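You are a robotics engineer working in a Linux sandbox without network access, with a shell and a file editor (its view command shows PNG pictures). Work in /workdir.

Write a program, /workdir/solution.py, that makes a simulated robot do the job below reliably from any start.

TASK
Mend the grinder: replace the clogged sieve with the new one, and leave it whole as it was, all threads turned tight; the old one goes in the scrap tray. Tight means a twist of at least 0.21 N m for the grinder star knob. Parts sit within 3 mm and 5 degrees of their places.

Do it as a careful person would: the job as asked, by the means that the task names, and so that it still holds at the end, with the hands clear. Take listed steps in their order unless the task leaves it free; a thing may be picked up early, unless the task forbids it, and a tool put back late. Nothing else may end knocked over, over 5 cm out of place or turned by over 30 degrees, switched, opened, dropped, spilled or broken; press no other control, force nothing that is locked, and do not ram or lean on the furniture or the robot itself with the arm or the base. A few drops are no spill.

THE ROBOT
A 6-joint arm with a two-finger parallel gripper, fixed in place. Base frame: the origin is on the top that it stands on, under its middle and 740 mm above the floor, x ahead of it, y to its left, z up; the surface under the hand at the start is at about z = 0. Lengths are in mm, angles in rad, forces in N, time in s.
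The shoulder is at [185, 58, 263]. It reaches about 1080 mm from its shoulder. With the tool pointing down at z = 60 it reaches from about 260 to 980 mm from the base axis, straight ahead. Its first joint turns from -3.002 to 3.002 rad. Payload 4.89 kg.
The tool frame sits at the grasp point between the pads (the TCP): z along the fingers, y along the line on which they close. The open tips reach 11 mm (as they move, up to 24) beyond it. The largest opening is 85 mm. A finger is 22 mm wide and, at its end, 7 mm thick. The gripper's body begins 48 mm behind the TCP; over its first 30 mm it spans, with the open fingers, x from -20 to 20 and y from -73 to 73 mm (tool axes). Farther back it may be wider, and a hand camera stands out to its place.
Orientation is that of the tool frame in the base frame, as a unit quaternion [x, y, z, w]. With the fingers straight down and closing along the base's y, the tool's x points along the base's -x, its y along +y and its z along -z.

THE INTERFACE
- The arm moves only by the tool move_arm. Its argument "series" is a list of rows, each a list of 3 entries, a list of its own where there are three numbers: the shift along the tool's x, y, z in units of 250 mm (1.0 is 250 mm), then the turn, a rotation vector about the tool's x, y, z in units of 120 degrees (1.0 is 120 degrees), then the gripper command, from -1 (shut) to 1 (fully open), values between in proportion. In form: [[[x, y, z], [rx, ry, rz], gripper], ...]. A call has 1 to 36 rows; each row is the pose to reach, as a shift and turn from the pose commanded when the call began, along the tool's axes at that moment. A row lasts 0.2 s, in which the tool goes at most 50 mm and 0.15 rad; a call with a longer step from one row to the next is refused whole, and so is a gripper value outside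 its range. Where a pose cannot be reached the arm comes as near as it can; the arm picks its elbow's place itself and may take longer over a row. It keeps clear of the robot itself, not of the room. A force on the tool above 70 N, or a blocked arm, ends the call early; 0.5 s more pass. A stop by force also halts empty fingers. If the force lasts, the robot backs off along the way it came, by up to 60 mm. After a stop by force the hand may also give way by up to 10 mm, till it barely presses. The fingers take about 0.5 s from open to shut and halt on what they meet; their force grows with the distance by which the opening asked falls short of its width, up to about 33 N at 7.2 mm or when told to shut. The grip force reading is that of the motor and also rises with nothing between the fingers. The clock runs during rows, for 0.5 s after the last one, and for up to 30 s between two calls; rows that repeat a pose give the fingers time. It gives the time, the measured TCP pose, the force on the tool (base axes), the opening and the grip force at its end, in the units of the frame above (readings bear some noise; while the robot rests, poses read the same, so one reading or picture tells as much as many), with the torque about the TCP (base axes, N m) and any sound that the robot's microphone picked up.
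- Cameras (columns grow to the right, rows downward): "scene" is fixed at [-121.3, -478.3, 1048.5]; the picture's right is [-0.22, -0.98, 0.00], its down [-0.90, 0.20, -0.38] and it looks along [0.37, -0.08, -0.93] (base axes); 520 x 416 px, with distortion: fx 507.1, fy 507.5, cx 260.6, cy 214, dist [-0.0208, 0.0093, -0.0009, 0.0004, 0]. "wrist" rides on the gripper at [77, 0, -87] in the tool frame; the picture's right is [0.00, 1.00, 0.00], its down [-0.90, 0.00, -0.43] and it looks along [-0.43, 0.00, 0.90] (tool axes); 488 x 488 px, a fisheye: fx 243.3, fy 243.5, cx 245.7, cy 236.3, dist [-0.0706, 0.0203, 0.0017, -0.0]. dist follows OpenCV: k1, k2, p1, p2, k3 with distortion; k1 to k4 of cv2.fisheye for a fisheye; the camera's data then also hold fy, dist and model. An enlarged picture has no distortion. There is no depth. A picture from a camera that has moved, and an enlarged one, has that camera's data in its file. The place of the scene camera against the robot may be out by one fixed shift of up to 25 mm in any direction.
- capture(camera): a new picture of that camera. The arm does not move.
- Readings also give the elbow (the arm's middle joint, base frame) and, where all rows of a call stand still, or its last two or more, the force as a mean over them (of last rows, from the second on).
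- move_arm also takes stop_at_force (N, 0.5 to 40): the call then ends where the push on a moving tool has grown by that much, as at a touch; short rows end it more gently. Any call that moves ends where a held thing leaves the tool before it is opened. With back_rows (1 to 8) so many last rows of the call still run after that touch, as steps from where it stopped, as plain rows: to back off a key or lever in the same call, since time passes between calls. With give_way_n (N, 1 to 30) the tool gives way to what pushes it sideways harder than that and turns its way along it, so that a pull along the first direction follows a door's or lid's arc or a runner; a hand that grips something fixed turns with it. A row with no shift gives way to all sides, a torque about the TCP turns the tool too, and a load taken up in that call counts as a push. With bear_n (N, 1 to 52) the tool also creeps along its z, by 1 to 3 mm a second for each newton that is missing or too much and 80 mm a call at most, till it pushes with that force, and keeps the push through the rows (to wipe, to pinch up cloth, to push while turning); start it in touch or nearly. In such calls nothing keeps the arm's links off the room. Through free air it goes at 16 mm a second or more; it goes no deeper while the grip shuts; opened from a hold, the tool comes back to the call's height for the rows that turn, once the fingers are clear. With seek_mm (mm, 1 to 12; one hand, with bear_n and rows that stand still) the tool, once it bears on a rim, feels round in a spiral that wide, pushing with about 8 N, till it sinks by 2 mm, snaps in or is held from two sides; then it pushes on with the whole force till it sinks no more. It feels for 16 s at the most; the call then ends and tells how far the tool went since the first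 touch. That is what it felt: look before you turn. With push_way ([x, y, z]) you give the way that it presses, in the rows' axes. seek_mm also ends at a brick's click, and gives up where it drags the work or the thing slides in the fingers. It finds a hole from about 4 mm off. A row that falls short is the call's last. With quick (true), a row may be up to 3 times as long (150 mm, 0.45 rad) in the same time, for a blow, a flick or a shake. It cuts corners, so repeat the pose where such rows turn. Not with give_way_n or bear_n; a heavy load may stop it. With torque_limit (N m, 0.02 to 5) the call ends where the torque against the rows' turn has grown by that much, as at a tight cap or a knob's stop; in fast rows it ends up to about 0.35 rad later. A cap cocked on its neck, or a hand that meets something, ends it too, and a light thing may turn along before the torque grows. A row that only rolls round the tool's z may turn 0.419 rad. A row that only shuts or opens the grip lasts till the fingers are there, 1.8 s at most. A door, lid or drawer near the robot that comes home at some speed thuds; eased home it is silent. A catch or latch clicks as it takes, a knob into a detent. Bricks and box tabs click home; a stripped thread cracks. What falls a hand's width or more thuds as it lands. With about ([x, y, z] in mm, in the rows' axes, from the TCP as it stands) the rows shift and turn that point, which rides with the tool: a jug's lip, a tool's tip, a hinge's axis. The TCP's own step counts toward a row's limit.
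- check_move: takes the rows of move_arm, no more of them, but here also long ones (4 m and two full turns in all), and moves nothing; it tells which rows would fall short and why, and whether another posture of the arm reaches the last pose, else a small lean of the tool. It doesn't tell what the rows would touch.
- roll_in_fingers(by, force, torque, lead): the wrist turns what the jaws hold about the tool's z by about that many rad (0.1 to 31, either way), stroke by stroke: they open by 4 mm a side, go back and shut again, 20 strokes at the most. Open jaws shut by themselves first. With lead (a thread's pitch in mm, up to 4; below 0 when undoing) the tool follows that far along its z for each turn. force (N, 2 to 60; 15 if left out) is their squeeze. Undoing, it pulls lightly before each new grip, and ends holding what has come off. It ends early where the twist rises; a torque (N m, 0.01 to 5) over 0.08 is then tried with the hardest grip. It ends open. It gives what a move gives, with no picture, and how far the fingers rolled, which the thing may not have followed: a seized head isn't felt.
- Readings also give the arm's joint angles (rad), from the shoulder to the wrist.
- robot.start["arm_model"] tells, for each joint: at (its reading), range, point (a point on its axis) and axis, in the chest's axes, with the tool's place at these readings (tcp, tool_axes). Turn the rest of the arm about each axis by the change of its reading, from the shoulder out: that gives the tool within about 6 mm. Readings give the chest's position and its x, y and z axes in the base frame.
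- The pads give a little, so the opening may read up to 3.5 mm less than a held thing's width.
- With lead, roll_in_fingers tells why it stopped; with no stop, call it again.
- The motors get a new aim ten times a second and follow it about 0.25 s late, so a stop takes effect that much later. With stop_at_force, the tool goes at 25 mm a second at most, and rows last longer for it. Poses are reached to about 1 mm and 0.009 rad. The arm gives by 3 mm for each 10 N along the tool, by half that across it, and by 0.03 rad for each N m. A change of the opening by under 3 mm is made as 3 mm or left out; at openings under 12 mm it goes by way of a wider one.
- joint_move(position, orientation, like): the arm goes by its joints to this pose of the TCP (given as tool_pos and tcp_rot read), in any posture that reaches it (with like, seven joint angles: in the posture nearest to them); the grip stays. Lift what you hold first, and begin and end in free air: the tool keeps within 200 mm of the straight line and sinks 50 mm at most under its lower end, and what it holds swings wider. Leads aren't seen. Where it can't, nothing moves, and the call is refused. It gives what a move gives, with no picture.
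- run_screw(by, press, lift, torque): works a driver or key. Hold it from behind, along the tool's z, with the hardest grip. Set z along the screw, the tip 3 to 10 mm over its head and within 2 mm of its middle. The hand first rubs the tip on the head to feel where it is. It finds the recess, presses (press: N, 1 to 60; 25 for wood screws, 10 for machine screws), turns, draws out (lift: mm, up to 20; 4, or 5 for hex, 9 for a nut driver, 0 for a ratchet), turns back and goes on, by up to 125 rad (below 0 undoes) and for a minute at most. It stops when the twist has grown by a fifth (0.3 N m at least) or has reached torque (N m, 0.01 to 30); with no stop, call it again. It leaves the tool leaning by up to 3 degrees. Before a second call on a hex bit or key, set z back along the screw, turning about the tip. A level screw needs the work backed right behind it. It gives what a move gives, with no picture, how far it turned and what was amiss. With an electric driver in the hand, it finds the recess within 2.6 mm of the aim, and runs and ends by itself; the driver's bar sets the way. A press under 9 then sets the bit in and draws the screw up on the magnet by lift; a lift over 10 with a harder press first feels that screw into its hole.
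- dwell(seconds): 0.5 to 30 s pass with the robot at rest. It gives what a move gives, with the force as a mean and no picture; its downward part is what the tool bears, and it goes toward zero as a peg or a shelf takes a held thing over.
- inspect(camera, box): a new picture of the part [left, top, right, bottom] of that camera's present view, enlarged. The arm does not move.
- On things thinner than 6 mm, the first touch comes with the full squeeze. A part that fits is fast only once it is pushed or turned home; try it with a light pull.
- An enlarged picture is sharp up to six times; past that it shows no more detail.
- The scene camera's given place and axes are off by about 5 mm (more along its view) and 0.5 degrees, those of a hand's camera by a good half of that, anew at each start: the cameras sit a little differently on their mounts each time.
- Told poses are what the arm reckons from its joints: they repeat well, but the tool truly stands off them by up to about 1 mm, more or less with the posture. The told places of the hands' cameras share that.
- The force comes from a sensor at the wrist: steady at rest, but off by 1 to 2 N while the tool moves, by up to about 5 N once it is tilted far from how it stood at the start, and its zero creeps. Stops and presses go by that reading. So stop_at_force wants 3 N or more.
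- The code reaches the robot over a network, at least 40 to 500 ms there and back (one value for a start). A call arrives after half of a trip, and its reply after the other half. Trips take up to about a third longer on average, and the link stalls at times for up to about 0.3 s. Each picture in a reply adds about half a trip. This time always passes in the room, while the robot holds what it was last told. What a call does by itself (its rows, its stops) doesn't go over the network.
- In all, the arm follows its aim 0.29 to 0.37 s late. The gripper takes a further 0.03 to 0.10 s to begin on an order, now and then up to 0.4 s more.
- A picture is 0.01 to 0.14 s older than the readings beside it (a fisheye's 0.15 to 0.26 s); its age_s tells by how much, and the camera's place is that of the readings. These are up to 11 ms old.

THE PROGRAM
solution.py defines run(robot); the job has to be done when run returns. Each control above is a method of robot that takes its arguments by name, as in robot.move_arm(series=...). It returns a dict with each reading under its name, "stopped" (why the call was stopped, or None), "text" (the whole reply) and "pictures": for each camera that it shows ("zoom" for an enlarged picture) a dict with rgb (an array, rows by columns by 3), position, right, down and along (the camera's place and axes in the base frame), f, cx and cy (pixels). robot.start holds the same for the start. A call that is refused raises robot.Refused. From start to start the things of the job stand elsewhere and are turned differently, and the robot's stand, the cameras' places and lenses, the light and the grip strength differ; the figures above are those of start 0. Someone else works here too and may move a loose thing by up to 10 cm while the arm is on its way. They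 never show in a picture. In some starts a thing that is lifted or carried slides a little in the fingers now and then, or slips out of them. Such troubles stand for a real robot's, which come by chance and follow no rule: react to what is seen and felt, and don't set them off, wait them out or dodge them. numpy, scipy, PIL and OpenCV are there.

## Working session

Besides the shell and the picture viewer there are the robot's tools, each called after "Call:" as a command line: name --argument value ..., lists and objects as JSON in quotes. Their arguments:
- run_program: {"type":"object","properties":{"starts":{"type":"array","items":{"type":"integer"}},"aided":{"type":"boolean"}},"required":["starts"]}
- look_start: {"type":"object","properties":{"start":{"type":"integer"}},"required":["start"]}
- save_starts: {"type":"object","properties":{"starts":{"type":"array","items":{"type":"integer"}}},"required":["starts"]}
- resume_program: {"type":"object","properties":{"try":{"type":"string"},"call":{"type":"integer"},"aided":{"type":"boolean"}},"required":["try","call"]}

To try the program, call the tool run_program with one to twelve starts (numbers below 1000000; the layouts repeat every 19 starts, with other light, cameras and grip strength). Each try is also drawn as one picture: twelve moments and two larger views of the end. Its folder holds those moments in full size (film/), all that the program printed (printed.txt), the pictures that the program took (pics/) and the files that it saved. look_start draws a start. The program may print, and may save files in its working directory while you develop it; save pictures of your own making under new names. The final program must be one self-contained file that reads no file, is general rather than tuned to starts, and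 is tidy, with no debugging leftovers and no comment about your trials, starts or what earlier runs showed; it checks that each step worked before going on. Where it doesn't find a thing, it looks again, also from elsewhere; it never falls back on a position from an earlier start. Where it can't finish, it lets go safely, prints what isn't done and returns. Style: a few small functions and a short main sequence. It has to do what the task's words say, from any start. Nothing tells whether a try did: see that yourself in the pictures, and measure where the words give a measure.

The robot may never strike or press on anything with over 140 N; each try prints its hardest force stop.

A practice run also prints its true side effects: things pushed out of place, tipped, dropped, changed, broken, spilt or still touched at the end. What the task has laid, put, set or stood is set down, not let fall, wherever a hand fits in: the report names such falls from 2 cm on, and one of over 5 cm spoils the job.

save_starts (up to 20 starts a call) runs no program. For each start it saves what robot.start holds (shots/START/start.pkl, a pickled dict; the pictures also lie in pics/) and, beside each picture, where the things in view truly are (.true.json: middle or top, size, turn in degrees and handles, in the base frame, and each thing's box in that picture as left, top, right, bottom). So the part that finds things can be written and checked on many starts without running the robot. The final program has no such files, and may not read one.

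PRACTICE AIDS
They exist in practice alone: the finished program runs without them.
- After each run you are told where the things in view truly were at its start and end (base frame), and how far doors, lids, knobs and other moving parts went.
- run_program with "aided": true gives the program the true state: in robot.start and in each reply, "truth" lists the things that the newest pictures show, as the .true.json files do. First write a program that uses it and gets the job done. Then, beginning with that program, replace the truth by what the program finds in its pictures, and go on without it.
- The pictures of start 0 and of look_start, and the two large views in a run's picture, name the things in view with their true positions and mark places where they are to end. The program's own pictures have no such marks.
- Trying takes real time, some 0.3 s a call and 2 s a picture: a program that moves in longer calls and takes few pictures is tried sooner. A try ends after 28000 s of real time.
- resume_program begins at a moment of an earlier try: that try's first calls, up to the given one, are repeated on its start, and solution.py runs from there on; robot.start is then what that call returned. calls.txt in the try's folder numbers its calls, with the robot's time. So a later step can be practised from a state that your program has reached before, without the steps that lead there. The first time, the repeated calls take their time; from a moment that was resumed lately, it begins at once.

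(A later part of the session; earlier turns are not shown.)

View /workdir/dev/a.png

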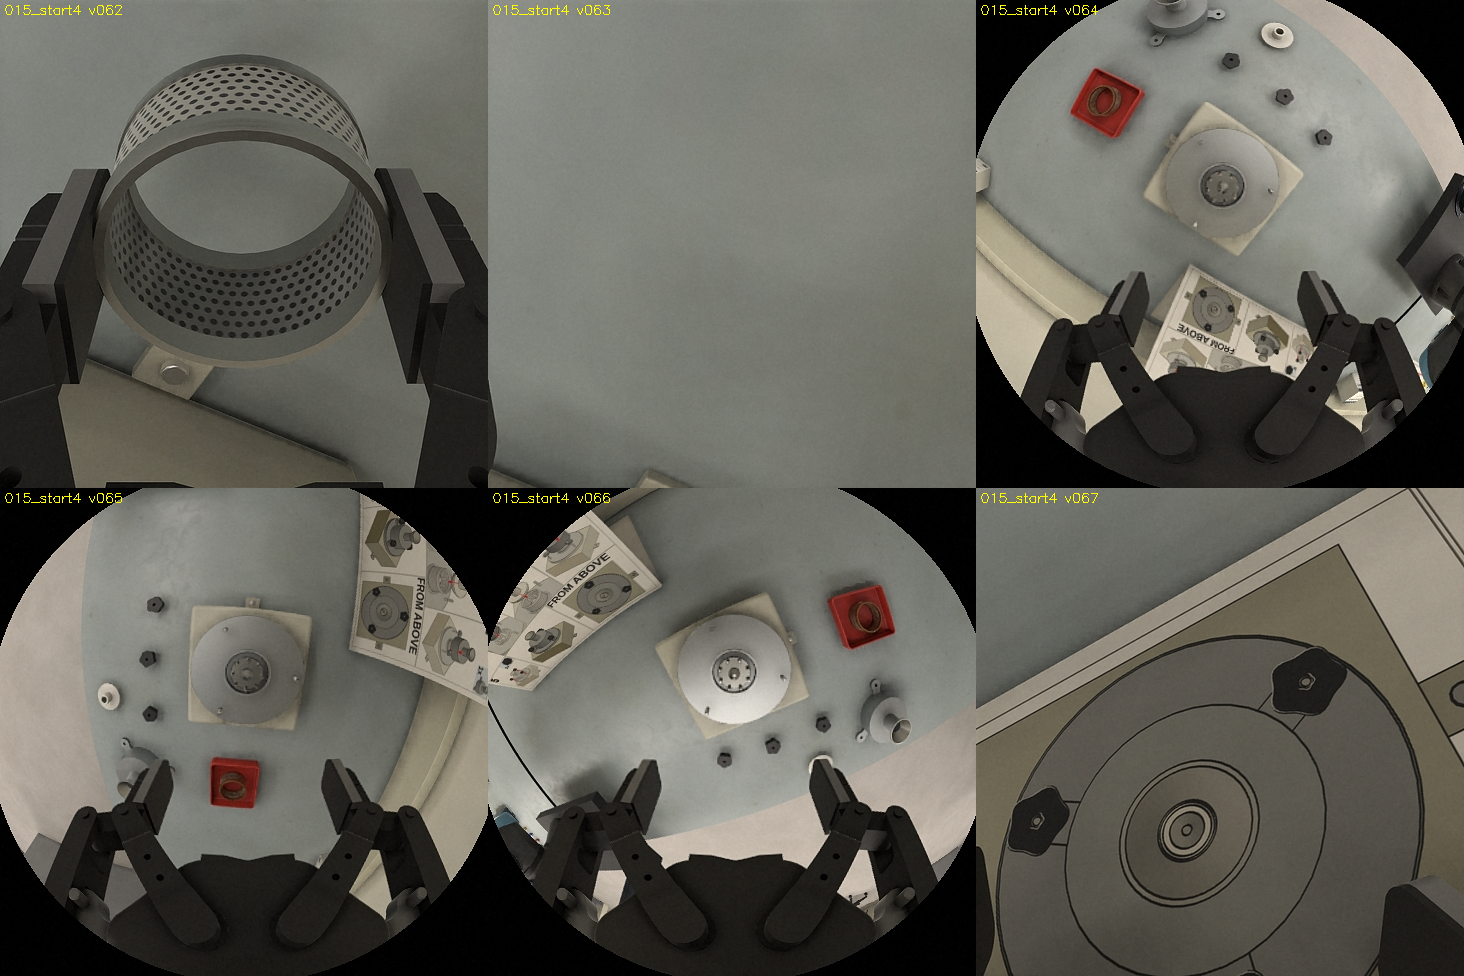

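View /workdir/runs/015_start4/film.png

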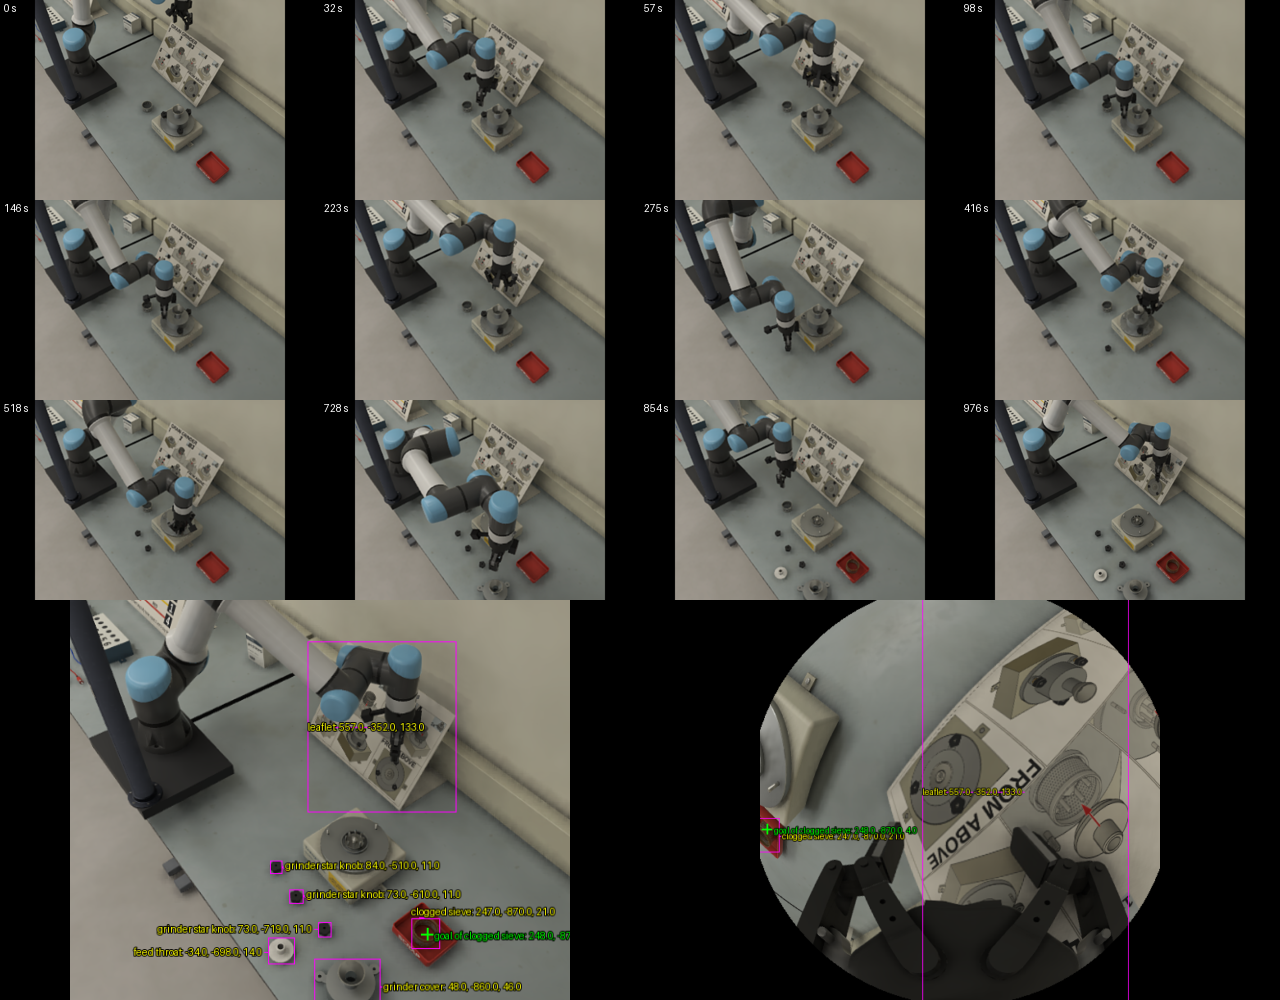

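```bash
cd /workdir; grep -v -E "view [0-9]+ truth|= search|> (locate|examine|pick|survey|grasp|measure_hold)|= (examine|survey)" runs/015_start2/log.txt | cut -c1-150 | awk '($1<300)||($1>700 && $1<1260)' | sed 's/stopped in row/SR/; s/the force on the tool changed by as much a.*/force/; s/{.stop_at_force.: /{/' | awk '!/torque_limit/ || /SR/' | cut -c1-125
```

```text
    0.0 > measure_grinder 
    0.0  > sight_grinder 
    4.9   #4 move  p[389.4, 412.8, 387.2] F[-0.1, -0.1, 0.2] T0.01 w85.2  
    8.9  = sight_grinder  -> <608.0 155.0 0.0 y0.0 l0.0>
   44.3  = calibrate [v5 v6 v7 v8 v9 v10] -> [0.45 <609.5 153.4 0.0 y0.0 l0.0> [-1.702, -0.062, -0.362, 0.004, 0.0, 0.004]]
   44.3 > name_parts 
   44.3 > hunt  new sieve@<609.5 153.4 82.0 y0.0 l0.0>
   72.2   = refine [v14] -> [0.76 <480.3 88.7 -0.1 y0.0 l0.0>]
   72.2 > unscrew  star knob 1@<548.9 118.4 90.0 y0.0 l0.0>
   76.7    = refine [v15] -> [0.89 <548.7 118.3 90.4 y18.0 l0.0>]
   78.6   #52 move  p[549.6, 118.7, 180.0] F[0.2, 0.1, 0.4] T0.00 w37.2  
   82.2   settle 2 miss [0.2, -0.3, -0.8]
   85.0   #56 move {6} p[548.8, 118.7, 124.4] F[0.3, -0.2, 0.6] T-0.01 w37.2  
   85.0   settle 0 miss [-0.1, -0.4, -0.4]
   97.0  #57 move  p[549.0, 117.5, 124.4] F[0.9, -3.3, 0.7] T-0.03 w30.8  
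  214.1  > release  star knob 1@<548.7 118.3 96.0 y0.0 l0.0> 7
  215.5   #73 move  p[549.0, 118.9, 124.5] F[0.3, -0.8, -0.3] T0.00 w37.6  
  217.7   #74 move {10} p[549.0, 118.9, 154.3] F[-0.1, -0.3, -0.5] T-0.01 w37.6  
  217.7 > park  star knob 1@<548.7 118.3 96.0 y0.0 l0.0>
  237.1  > free_place  star knob 1@<548.7 118.3 96.0 y0.0 l0.0>
  237.1  = free_place  -> <609.5 -16.6 0.0 y0.0 l0.0>
  245.3     = refine [v19] -> [0.95 <548.8 118.7 96.5 y1.4 l0.0>]
  248.1    settle 0 miss [-0.0, -0.1, 0.0]
  250.9    #94 move {6} p[548.9, 118.6, 126.3] F[0.8, -0.1, 0.9] T0.01 w37.6  
  250.9    settle 0 miss [-0.1, 0.1, -0.3]
  252.7   #95 move  p[549.2, 118.2, 126.6] F[1.9, -2.3, 0.9] T0.01 w30.4  
  255.3   #96 move {20} p[548.5, 118.6, 166.2] F[0.4, -0.6, -0.1] T-0.02 w30.4  
  255.3    = refine [v20] -> [0.90 <547.8 118.9 135.9 y2.7 l0.1>]
  255.3  > set_down  star knob 1@<548.8 118.7 96.5 y1.4 l0.0> <609.5 -16.6 0.0 y0.0 l0.0> 4.19
  255.3   > carry  star knob 1@<548.8 118.7 96.5 y1.4 l0.0> <609.5 -16.6 0.0 y0.0 l0.0> 4.19 50
  260.6     = refine [v21] -> [0.91 <609.0 -15.8 50.3 y33.0 l0.3>]
  263.3    settle 1 miss [-0.2, 0.1, -0.2]
  263.3   = carry  -> <610.7 -16.7 30.3 y-120.0 l0.4>
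  266.4   #104 move {4} p[610.8, -16.9, 30.3] F[1.0, -0.6, 1.4] T0.00 w30.4 SR 2: the force on the tool changed by as muc
  266.4   > release  star knob 1@<609.8 -16.7 0.0 y33.0 l0.0>
  267.8    #105 move  p[610.8, -16.9, 30.3] F[0.8, -0.4, 0.3] T0.01 w42.4  
  270.0    #106 move {10} p[610.9, -16.7, 60.0] F[0.8, -0.1, -0.2] T-0.01 w42.4  
  271.2    = refine [v22] -> [0.97 <610.4 -16.7 0.6 y33.0 l0.0>]
  271.2 > unscrew  star knob 2@<609.5 223.4 90.0 y0.0 l0.0>
  279.1    = refine [v23] -> [0.83 <609.5 223.5 90.5 y18.0 l0.0>]
  280.9   #113 move  p[609.4, 223.6, 179.6] F[0.9, -0.6, 0.2] T-0.01 w37.2  
  282.1   settle 0 miss [-0.2, -0.1, -0.2]
  284.9   #115 move {6} p[609.6, 223.7, 123.6] F[0.5, -0.5, 0.2] T0.02 w37.2  
  284.9   settle 0 miss [-0.1, -0.2, 0.4]
  296.7  #116 move  p[609.8, 223.2, 124.0] F[-0.2, -0.6, 0.1] T-0.02 w30.0  
  700.4   #240 move {4} p[721.1, -26.8, 30.3] F[1.1, 0.0, 1.4] T0.02 w30.8 SR 2: the force on the tool changed by as much
  700.4   > release  star knob 3@<720.0 -26.7 0.0 y-132.4 l0.0>
  701.8    #241 move  p[721.1, -26.8, 30.3] F[1.0, -0.1, 0.4] T0.02 w41.6  
  704.0    #242 move {10} p[720.9, -26.9, 59.8] F[0.7, -0.6, -0.5] T0.00 w41.6  
  705.2    = refine [v38] -> [0.97 <720.3 -26.9 0.3 y-132.4 l0.0>]
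  705.2 > park  cover@<609.5 153.4 82.0 y0.0 l0.0>
  725.6  > free_place  cover@<609.5 153.4 82.0 y0.0 l0.0>
  725.6  = free_place  -> <379.5 -56.6 0.0 y0.0 l0.0>
  733.6     = refine [v42] -> [0.42 <609.5 153.3 81.7 y0.1 l0.0>]
  735.6    #262 move  p[609.3, 153.7, 232.4] F[0.3, -0.3, 0.3] T0.01 w72.8  
  741.6    settle 4 miss [0.1, -0.3, 0.0]
  744.4    #268 move {6} p[609.6, 153.8, 171.4] F[0.4, 0.1, 0.5] T0.02 w72.8  
  745.5    settle 1 miss [-0.2, 0.3, 0.3]
  747.1   #270 move  p[609.7, 153.1, 171.8] F[1.4, -0.4, 0.5] T-0.03 w55.5  
  749.8   #271 move {20} p[609.5, 153.2, 211.9] F[0.6, -0.9, -3.6] T-0.02 w55.5  
  749.8    = refine [v43] -> [0.41 <608.9 153.8 122.2 y0.3 l0.1>]
  749.8  > set_down  cover@<609.5 153.3 81.7 y0.1 l0.0> <379.5 -56.6 0.0 y0.0 l0.0> 3.67
  749.8   > carry  cover@<609.5 153.3 81.7 y0.1 l0.0> <379.5 -56.6 0.0 y0.0 l0.0> 3.67 50
  755.2     = refine [v44] -> [0.45 <379.3 -56.2 49.6 y-0.4 l0.3>]
  762.7    settle 5 miss [-1.2, 0.7, 0.2]
  762.7   = carry  -> <379.7 -56.8 90.0 y-150.1 l0.4>
  765.8   #283 move {4} p[380.7, -57.5, 89.6] F[-0.4, -0.9, 1.2] T0.08 w55.5 SR 2: the force on the tool changed by as mu
  765.8   > release  cover@<380.9 -57.2 0.0 y0.1 l0.0>
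  767.4    #284 move  p[380.8, -57.5, 89.6] F[0.7, -0.2, 0.3] T-0.02 w67.7  
  769.6    #285 move {10} p[380.3, -57.1, 119.9] F[0.7, -0.7, 0.2] T-0.03 w67.7  
  770.8    = refine [v45] -> [0.71 <380.5 -56.7 -0.3 y0.1 l0.0>]
  770.8 > park  feed throat@<609.5 153.4 110.0 y0.0 l0.0>
  791.6  > free_place  feed throat@<609.5 153.4 110.0 y0.0 l0.0>
  791.6  = free_place  -> <659.5 -106.6 0.0 y0.0 l0.0>
  799.7     = refine [v49] -> [0.98 <609.6 153.6 110.2 y0.0 l0.0>]
  801.4    #305 move  p[609.9, 153.1, 206.3] F[0.7, -0.3, 0.4] T0.03 w38.8  
  808.6    settle 5 miss [-0.4, 0.3, -0.3]
  811.4    #312 move {6} p[609.6, 153.4, 146.2] F[1.3, -0.6, 0.3] T0.01 w38.8  
  811.4    settle 0 miss [0.0, 0.2, 0.5]
  812.7   #313 move  p[609.6, 153.4, 146.3] F[1.3, -0.8, 0.4] T0.00 w21.6  
  815.3   #314 move {20} p[609.2, 153.3, 186.6] F[0.2, -0.2, -0.5] T0.00 w21.6  
  815.3    = refine [v50] -> [0.65 <608.6 153.9 150.5 y0.0 l0.1>]
  815.3  > set_down  feed throat@<609.6 153.6 110.2 y0.0 l0.0> <659.5 -106.6 0.0 y0.0 l0.0> 3.14
  815.3   > carry  feed throat@<609.6 153.6 110.2 y0.0 l0.0> <659.5 -106.6 0.0 y0.0 l0.0> 3.14 50
  820.8     = refine [v51] -> [0.69 <658.7 -106.8 50.0 y-30.1 l0.2>]
  822.3    settle 0 miss [-0.0, 0.3, 0.2]
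  822.3   = carry  -> <659.9 -107.0 36.1 y-180.0 l0.1>
  825.4   #321 move {4} p[660.2, -107.4, 36.3] F[1.3, -0.5, 0.7] T0.00 w21.6 SR 2: the force on the tool changed by as mu
  825.4   > release  feed throat@<659.7 -106.9 0.0 y-30.1 l0.0>
  826.8    #322 move  p[660.2, -107.4, 36.3] F[0.9, -0.3, 0.2] T0.02 w33.5  
  829.0    #323 move {10} p[659.8, -107.1, 65.9] F[0.6, -0.2, 0.8] T0.00 w33.5  
  830.2    = refine [v52] -> [0.99 <659.5 -106.6 0.2 y-30.1 l0.0>]
  830.2 > scrap  clogged sieve@<609.5 153.4 82.0 y0.0 l0.0>
  851.7  = spot_tray v53 -> <865.5 148.4 0.0 y180.0 l0.0>
  859.8     = refine [v56] -> [0.78 <609.0 154.1 81.9 y0.0 l0.0>]
  861.4    #342 move  p[609.5, 153.6, 176.4] F[0.7, -0.6, 0.6] T0.01 w74.4  
  865.0    settle 2 miss [0.2, 0.3, -0.4]
  867.8    #346 move {6} p[608.3, 154.2, 117.2] F[0.7, -0.5, 0.4] T0.00 w74.4  
  869.0    settle 1 miss [-0.1, -0.0, -0.3]
  870.4   #348 move  p[609.2, 153.9, 117.4] F[0.2, -0.1, 2.5] T0.02 w57.2  
  873.0   #349 move {20} p[609.1, 154.0, 156.4] F[0.7, -0.2, -0.3] T0.00 w57.2  
  873.0    = refine [v57] -> [0.87 <609.3 154.8 120.6 y0.0 l0.2>]
  878.7  = spot_tray v58 -> <870.5 148.4 0.0 y180.0 l0.0>
  878.7  > set_down  clogged sieve@<609.0 154.1 81.9 y0.0 l0.0> <870.5 148.4 4.0 y180.0 l0.0> 4.71
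  878.7   > carry  clogged sieve@<609.0 154.1 81.9 y0.0 l0.0> <870.5 148.4 4.0 y180.0 l0.0> 4.71 50
  883.1     = refine [v59] -> [0.88 <870.3 149.2 54.2 y60.0 l0.2>]
  889.4    settle 4 miss [0.1, 0.3, -0.6]
  889.4   = carry  -> <871.1 147.5 39.9 y-90.0 l0.4>
  892.5   #364 move {4} p[871.6, 147.1, 39.3] F[1.4, -0.4, 1.8] T0.02 w57.2 SR 2: the force on the tool changed by as muc
  892.5   > release  clogged sieve@<871.1 148.1 4.0 y60.0 l0.0>
  893.9    #365 move  p[871.6, 147.1, 39.3] F[0.4, -0.2, 0.8] T0.02 w70.4  
  896.1    #366 move {10} p[871.3, 147.4, 68.9] F[0.4, -0.6, -0.2] T0.01 w70.4  
  897.3    = refine [v60] -> [0.95 <870.9 147.9 3.8 y60.0 l0.0>]
  897.3 > fit  new sieve@<480.3 88.7 -0.1 y0.0 l0.0>
  903.6     = refine [v61] -> [0.77 <480.2 88.6 -0.1 y0.0 l0.0>]
  905.0    #373 move  p[479.7, 89.2, 95.3] F[0.4, -0.5, 0.8] T0.00 w74.4  
  912.2    settle 5 miss [0.3, 0.6, 0.0]
  915.0    #380 move {6} p[479.8, 88.0, 34.9] F[0.4, -0.2, 1.0] T0.01 w74.4  
  916.2    settle 1 miss [0.0, -0.3, 0.0]
  918.2   #382 move  p[480.2, 88.9, 35.1] F[0.6, -0.4, 0.5] T0.01 w56.8  
  920.8   #383 move {20} p[479.9, 89.1, 74.8] F[0.5, -0.5, -0.5] T-0.02 w56.8  
  920.8    = refine [v62] -> [0.78 <480.1 89.8 39.2 y0.0 l0.1>]
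  920.8  > insert  new sieve@<480.2 88.6 -0.1 y0.0 l0.0> <609.5 153.4 82.0 y0.0 l0.0>
  920.8   > carry  new sieve@<480.2 88.6 -0.1 y0.0 l0.0> <609.5 153.4 82.0 y0.0 l0.0> 3.67 36
  926.1     = refine [v63] -> [0.78 <609.3 153.7 118.1 y9.6 l0.3>]
  927.6    settle 0 miss [0.1, -0.1, -0.3]
  927.6   = carry  -> <609.3 152.5 117.4 y-150.0 l0.2>
  928.8   #390 move {6} p[609.3, 152.5, 146.5] F[0.4, -0.2, -0.1] T0.02 w56.8  
  928.8   settle 0 miss [0.1, -0.1, -0.1]
  931.1   #391 move {8} p[609.3, 152.3, 117.2] F[1.2, -0.2, 0.4] T0.03 w56.8 SR 2: the force on the tool changed by as mu
  931.1  > release  new sieve@<609.5 153.4 82.0 y0.0 l0.0>
  932.5   #392 move  p[609.3, 152.3, 117.2] F[0.9, -0.3, 0.5] T0.02 w69.6  
  934.7   #393 move {10} p[609.4, 152.2, 147.3] F[1.0, -0.6, 0.1] T-0.02 w69.6  
  935.9   = refine [v64] -> [0.71 <609.4 153.1 81.4 y0.0 l0.0>]
  935.9 > fit  feed throat@<659.5 -106.6 0.2 y-30.1 l0.0>
  941.3     = refine [v65] -> [0.99 <659.3 -106.7 0.1 y-30.1 l0.0>]
  943.0    #400 move  p[658.4, -106.9, 95.7] F[0.4, -0.8, 1.2] T0.03 w38.8  
  945.4    settle 1 miss [-0.2, 0.4, -0.1]
  948.2    #403 move {6} p[658.9, -107.0, 36.4] F[0.5, -0.9, 0.5] T0.02 w38.8  
  954.2    settle 5 miss [-0.7, 0.1, 0.2]
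  955.6   #409 move  p[660.0, -106.8, 36.4] F[0.8, -0.5, 0.5] T0.00 w22.0  
  958.2   #410 move {20} p[659.7, -106.7, 77.1] F[0.5, -0.1, -0.6] T-0.01 w22.0  
  958.2    = refine [v66] -> [0.70 <659.4 -105.9 40.7 y-30.1 l0.2>]
  958.2  > insert  feed throat@<659.3 -106.7 0.1 y-30.1 l0.0> <609.4 153.1 110.0 y0.0 l0.0>
  958.2   > carry  feed throat@<659.3 -106.7 0.1 y-30.1 l0.0> <609.4 153.1 110.0 y0.0 l0.0> 3.67 36
  963.8     = refine [v67] -> [0.64 <610.1 153.1 146.8 y9.5 l0.2>]
  971.3    settle 5 miss [0.0, -0.2, -0.0]
  971.3   = carry  -> <610.1 152.6 146.2 y-150.0 l0.1>
  973.3   #422 move {6} p[610.0, 152.7, 154.9] F[0.6, -0.5, 0.8] T-0.01 w22.0  
  973.3   settle 0 miss [0.2, -0.3, 0.3]
  974.8   #423 move {8} p[610.3, 152.9, 146.4] F[0.8, -0.1, 0.9] T0.02 w22.0 SR 2: the force on the tool changed by as mu
  974.8  > release  feed throat@<609.4 153.1 110.0 y0.0 l0.0>
  976.2   #424 move  p[610.3, 152.9, 146.3] F[0.7, -0.4, 0.3] T0.01 w33.5  
  978.4   #425 move {10} p[610.7, 152.8, 176.3] F[0.7, -0.6, -0.4] T0.00 w33.5  
  979.6   = refine [v68] -> [0.98 <610.0 153.5 110.0 y0.0 l0.0>]
  979.6 > fit  cover@<380.5 -56.7 -0.3 y0.1 l0.0>
  984.9     = refine [v69] -> [0.66 <380.3 -56.9 -0.2 y0.1 l0.0>]
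  987.1    #432 move  p[379.2, -56.1, 150.6] F[0.7, -0.3, 0.7] T0.02 w72.4  
  994.2    settle 5 miss [-0.5, -0.2, -0.6]
  997.0    #439 move {6} p[379.9, -56.2, 90.2] F[0.7, -0.6, 0.5] T0.00 w72.4  
 1003.0    settle 5 miss [-0.3, 0.4, 0.8]
 1005.0   #445 move  p[380.6, -57.3, 89.1] F[-0.1, -0.4, 1.6] T-0.04 w55.5  
 1007.6   #446 move {20} p[380.6, -57.0, 129.9] F[0.9, -0.6, -2.8] T-0.02 w55.5  
 1007.6    = refine [v70] -> [0.45 <380.2 -56.2 40.6 y0.3 l0.2>]
 1007.6  > insert  cover@<380.3 -56.9 -0.2 y0.1 l0.0> <609.5 153.4 82.0 y0.0 l0.0>
 1007.6   > carry  cover@<380.3 -56.9 -0.2 y0.1 l0.0> <609.5 153.4 82.0 y0.0 l0.0> 3.67 36
 1013.1     = refine [v71] -> [0.39 <608.1 153.1 117.3 y-0.1 l0.7>]
 1015.8    settle 1 miss [-0.1, 0.0, -0.0]
 1015.8   = carry  -> <610.1 152.8 171.4 y-150.0 l0.4>
 1017.3   #454 move {6} p[610.9, 152.6, 194.8] F[1.2, -0.8, -2.6] T0.01 w55.5  
 1017.3   settle 0 miss [-0.3, 0.2, -0.4]
 1019.4   #455 move {8} p[610.5, 152.6, 171.2] F[0.4, 0.0, -1.8] T0.04 w55.5 SR 2: the force on the tool changed by as mu
 1019.4  > release  cover@<609.5 153.4 82.0 y0.0 l0.0>
 1020.8   #456 move  p[610.5, 152.6, 171.1] F[0.4, 0.3, 0.7] T-0.01 w67.7  
 1023.0   #457 move {10} p[610.0, 152.8, 200.8] F[0.4, -0.4, -0.1] T-0.03 w67.7  
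 1024.2   = refine [v72] -> [0.45 <610.1 153.3 81.8 y0.0 l0.0>]
 1024.2 > fasten  star knob 1@<610.4 -16.7 0.6 y33.0 l0.0>
 1030.4     = refine [v73] -> [0.92 <610.2 -16.5 0.1 y33.1 l0.0>]
 1032.1    #464 move  p[610.3, -16.7, 90.2] F[0.4, -0.9, 0.7] T0.00 w46.8  
 1034.5    settle 1 miss [-0.3, 0.1, -0.1]
 1037.3    #467 move {6} p[610.0, -16.5, 30.0] F[0.6, -0.6, 1.0] T0.02 w46.8  
 1037.3    settle 0 miss [0.2, 0.0, -0.4]
 1039.3   #468 move  p[610.0, -16.6, 30.2] F[-0.4, -0.4, 3.0] T0.00 w30.4  
 1042.0   #469 move {20} p[609.8, -16.3, 69.6] F[0.1, -1.0, -0.7] T-0.03 w30.4  
 1042.0    = refine [v74] -> [0.91 <610.2 -16.3 39.4 y33.2 l0.1>]
 1042.0  > insert  star knob 1@<610.2 -16.5 0.1 y33.1 l0.0> <548.7 118.3 96.0 y0.0 l0.0>
 1042.0   > carry  star knob 1@<610.2 -16.5 0.1 y33.1 l0.0> <548.7 118.3 96.0 y0.0 l0.0> -2.62 36
 1048.3     = refine [v75] -> [0.90 <547.5 119.0 132.6 y93.4 l0.3>]
 1055.8    settle 5 miss [0.7, 0.2, 0.7]
 1055.8   = carry  -> <548.7 117.5 125.8 y-150.0 l0.3>
 1057.8   #481 move {6} p[548.9, 117.5, 134.0] F[0.5, 0.1, 0.4] T-0.01 w30.4  
 1057.8   settle 0 miss [-0.1, -0.0, 0.8]
 1059.2   #482 move {8} p[548.6, 117.3, 126.3] F[1.2, -0.4, 1.7] T0.01 w30.4 SR 2: the force on the tool changed by as mu
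 1059.2  > screw_tight  star knob 1@<548.7 118.3 96.0 y0.0 l0.0>
 1063.2   #485 move  p[548.2, 117.7, 125.3] F[-0.1, -0.5, 0.6] T0.00 w37.6  
 1066.8   settle 2 miss [0.2, -0.4, -0.1]
 1208.8   #508 move {'torque_limit': 0.33} p[548.8, 117.8, 124.2] F[0.9, 1.4, 0.4] T-0.06 w30.4 SR 14: the torque grew by the
 1211.5   #509 move {'torque_limit': 0.33} p[549.0, 117.6, 124.0] F[0.4, -0.9, 0.6] T-0.33 w29.6 SR 8: the torque grew by the
 1211.5   > release  star knob 1@<548.7 118.3 90.0 y0.0 l0.0> 7
 1212.9    #510 move  p[549.0, 117.6, 124.0] F[0.3, -0.3, 0.9] T-0.01 w36.9  
 1215.1    #511 move {10} p[549.2, 117.4, 154.2] F[0.0, -0.5, 0.1] T-0.02 w36.9  
 1216.7   = refine [v76] -> [0.87 <548.8 118.3 90.4 y-3.8 l0.0>]
 1216.7 > fasten  star knob 2@<519.3 -16.4 0.1 y148.6 l0.0>
 1222.5     = refine [v77] -> [0.85 <519.5 -16.2 0.3 y148.7 l0.0>]
 1224.2    #518 move  p[522.0, -16.6, 89.8] F[0.7, -0.2, 0.5] T0.00 w47.6  
 1231.4    settle 5 miss [-0.4, 0.2, 0.2]
 1234.2    #525 move {6} p[519.8, -16.4, 29.8] F[0.0, -0.5, 1.0] T0.02 w47.6  
 1235.3    settle 1 miss [-0.3, 0.2, 0.1]
 1236.9   #527 move  p[519.8, -16.3, 29.8] F[0.3, 0.0, 0.9] T0.00 w30.8  
 1239.5   #528 move {20} p[519.5, -16.4, 69.9] F[0.6, -0.5, -0.3] T-0.02 w30.8  
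 1239.5    = refine [v78] -> [0.91 <519.2 -15.7 40.3 y148.6 l0.6>]
 1239.5  > insert  star knob 2@<519.5 -16.2 0.3 y148.7 l0.0> <609.5 223.5 96.0 y0.0 l0.0>
 1239.5   > carry  star knob 2@<519.5 -16.2 0.3 y148.7 l0.0> <609.5 223.5 96.0 y0.0 l0.0> 1.57 36
 1245.7     = refine [v79] -> [0.87 <605.1 224.7 132.1 y90.0 l0.3>]
 1249.6    settle 2 miss [0.2, -0.4, -0.2]
 1249.6   = carry  -> <609.9 223.2 125.5 y90.0 l0.6>
 1251.7   #537 move {6} p[610.6, 223.5, 134.3] F[0.5, -0.2, 0.7] T0.01 w30.8  
 1257.6   settle 5 miss [-0.6, -0.3, 0.5]
 1259.1   #543 move {8} p[610.2, 223.5, 125.8] F[0.4, -0.6, 1.5] T-0.01 w30.8 SR 2: the force on the tool changed by as m
 1259.1  > screw_tight  star knob 2@<609.5 223.5 96.0 y0.0 l0.0>
```

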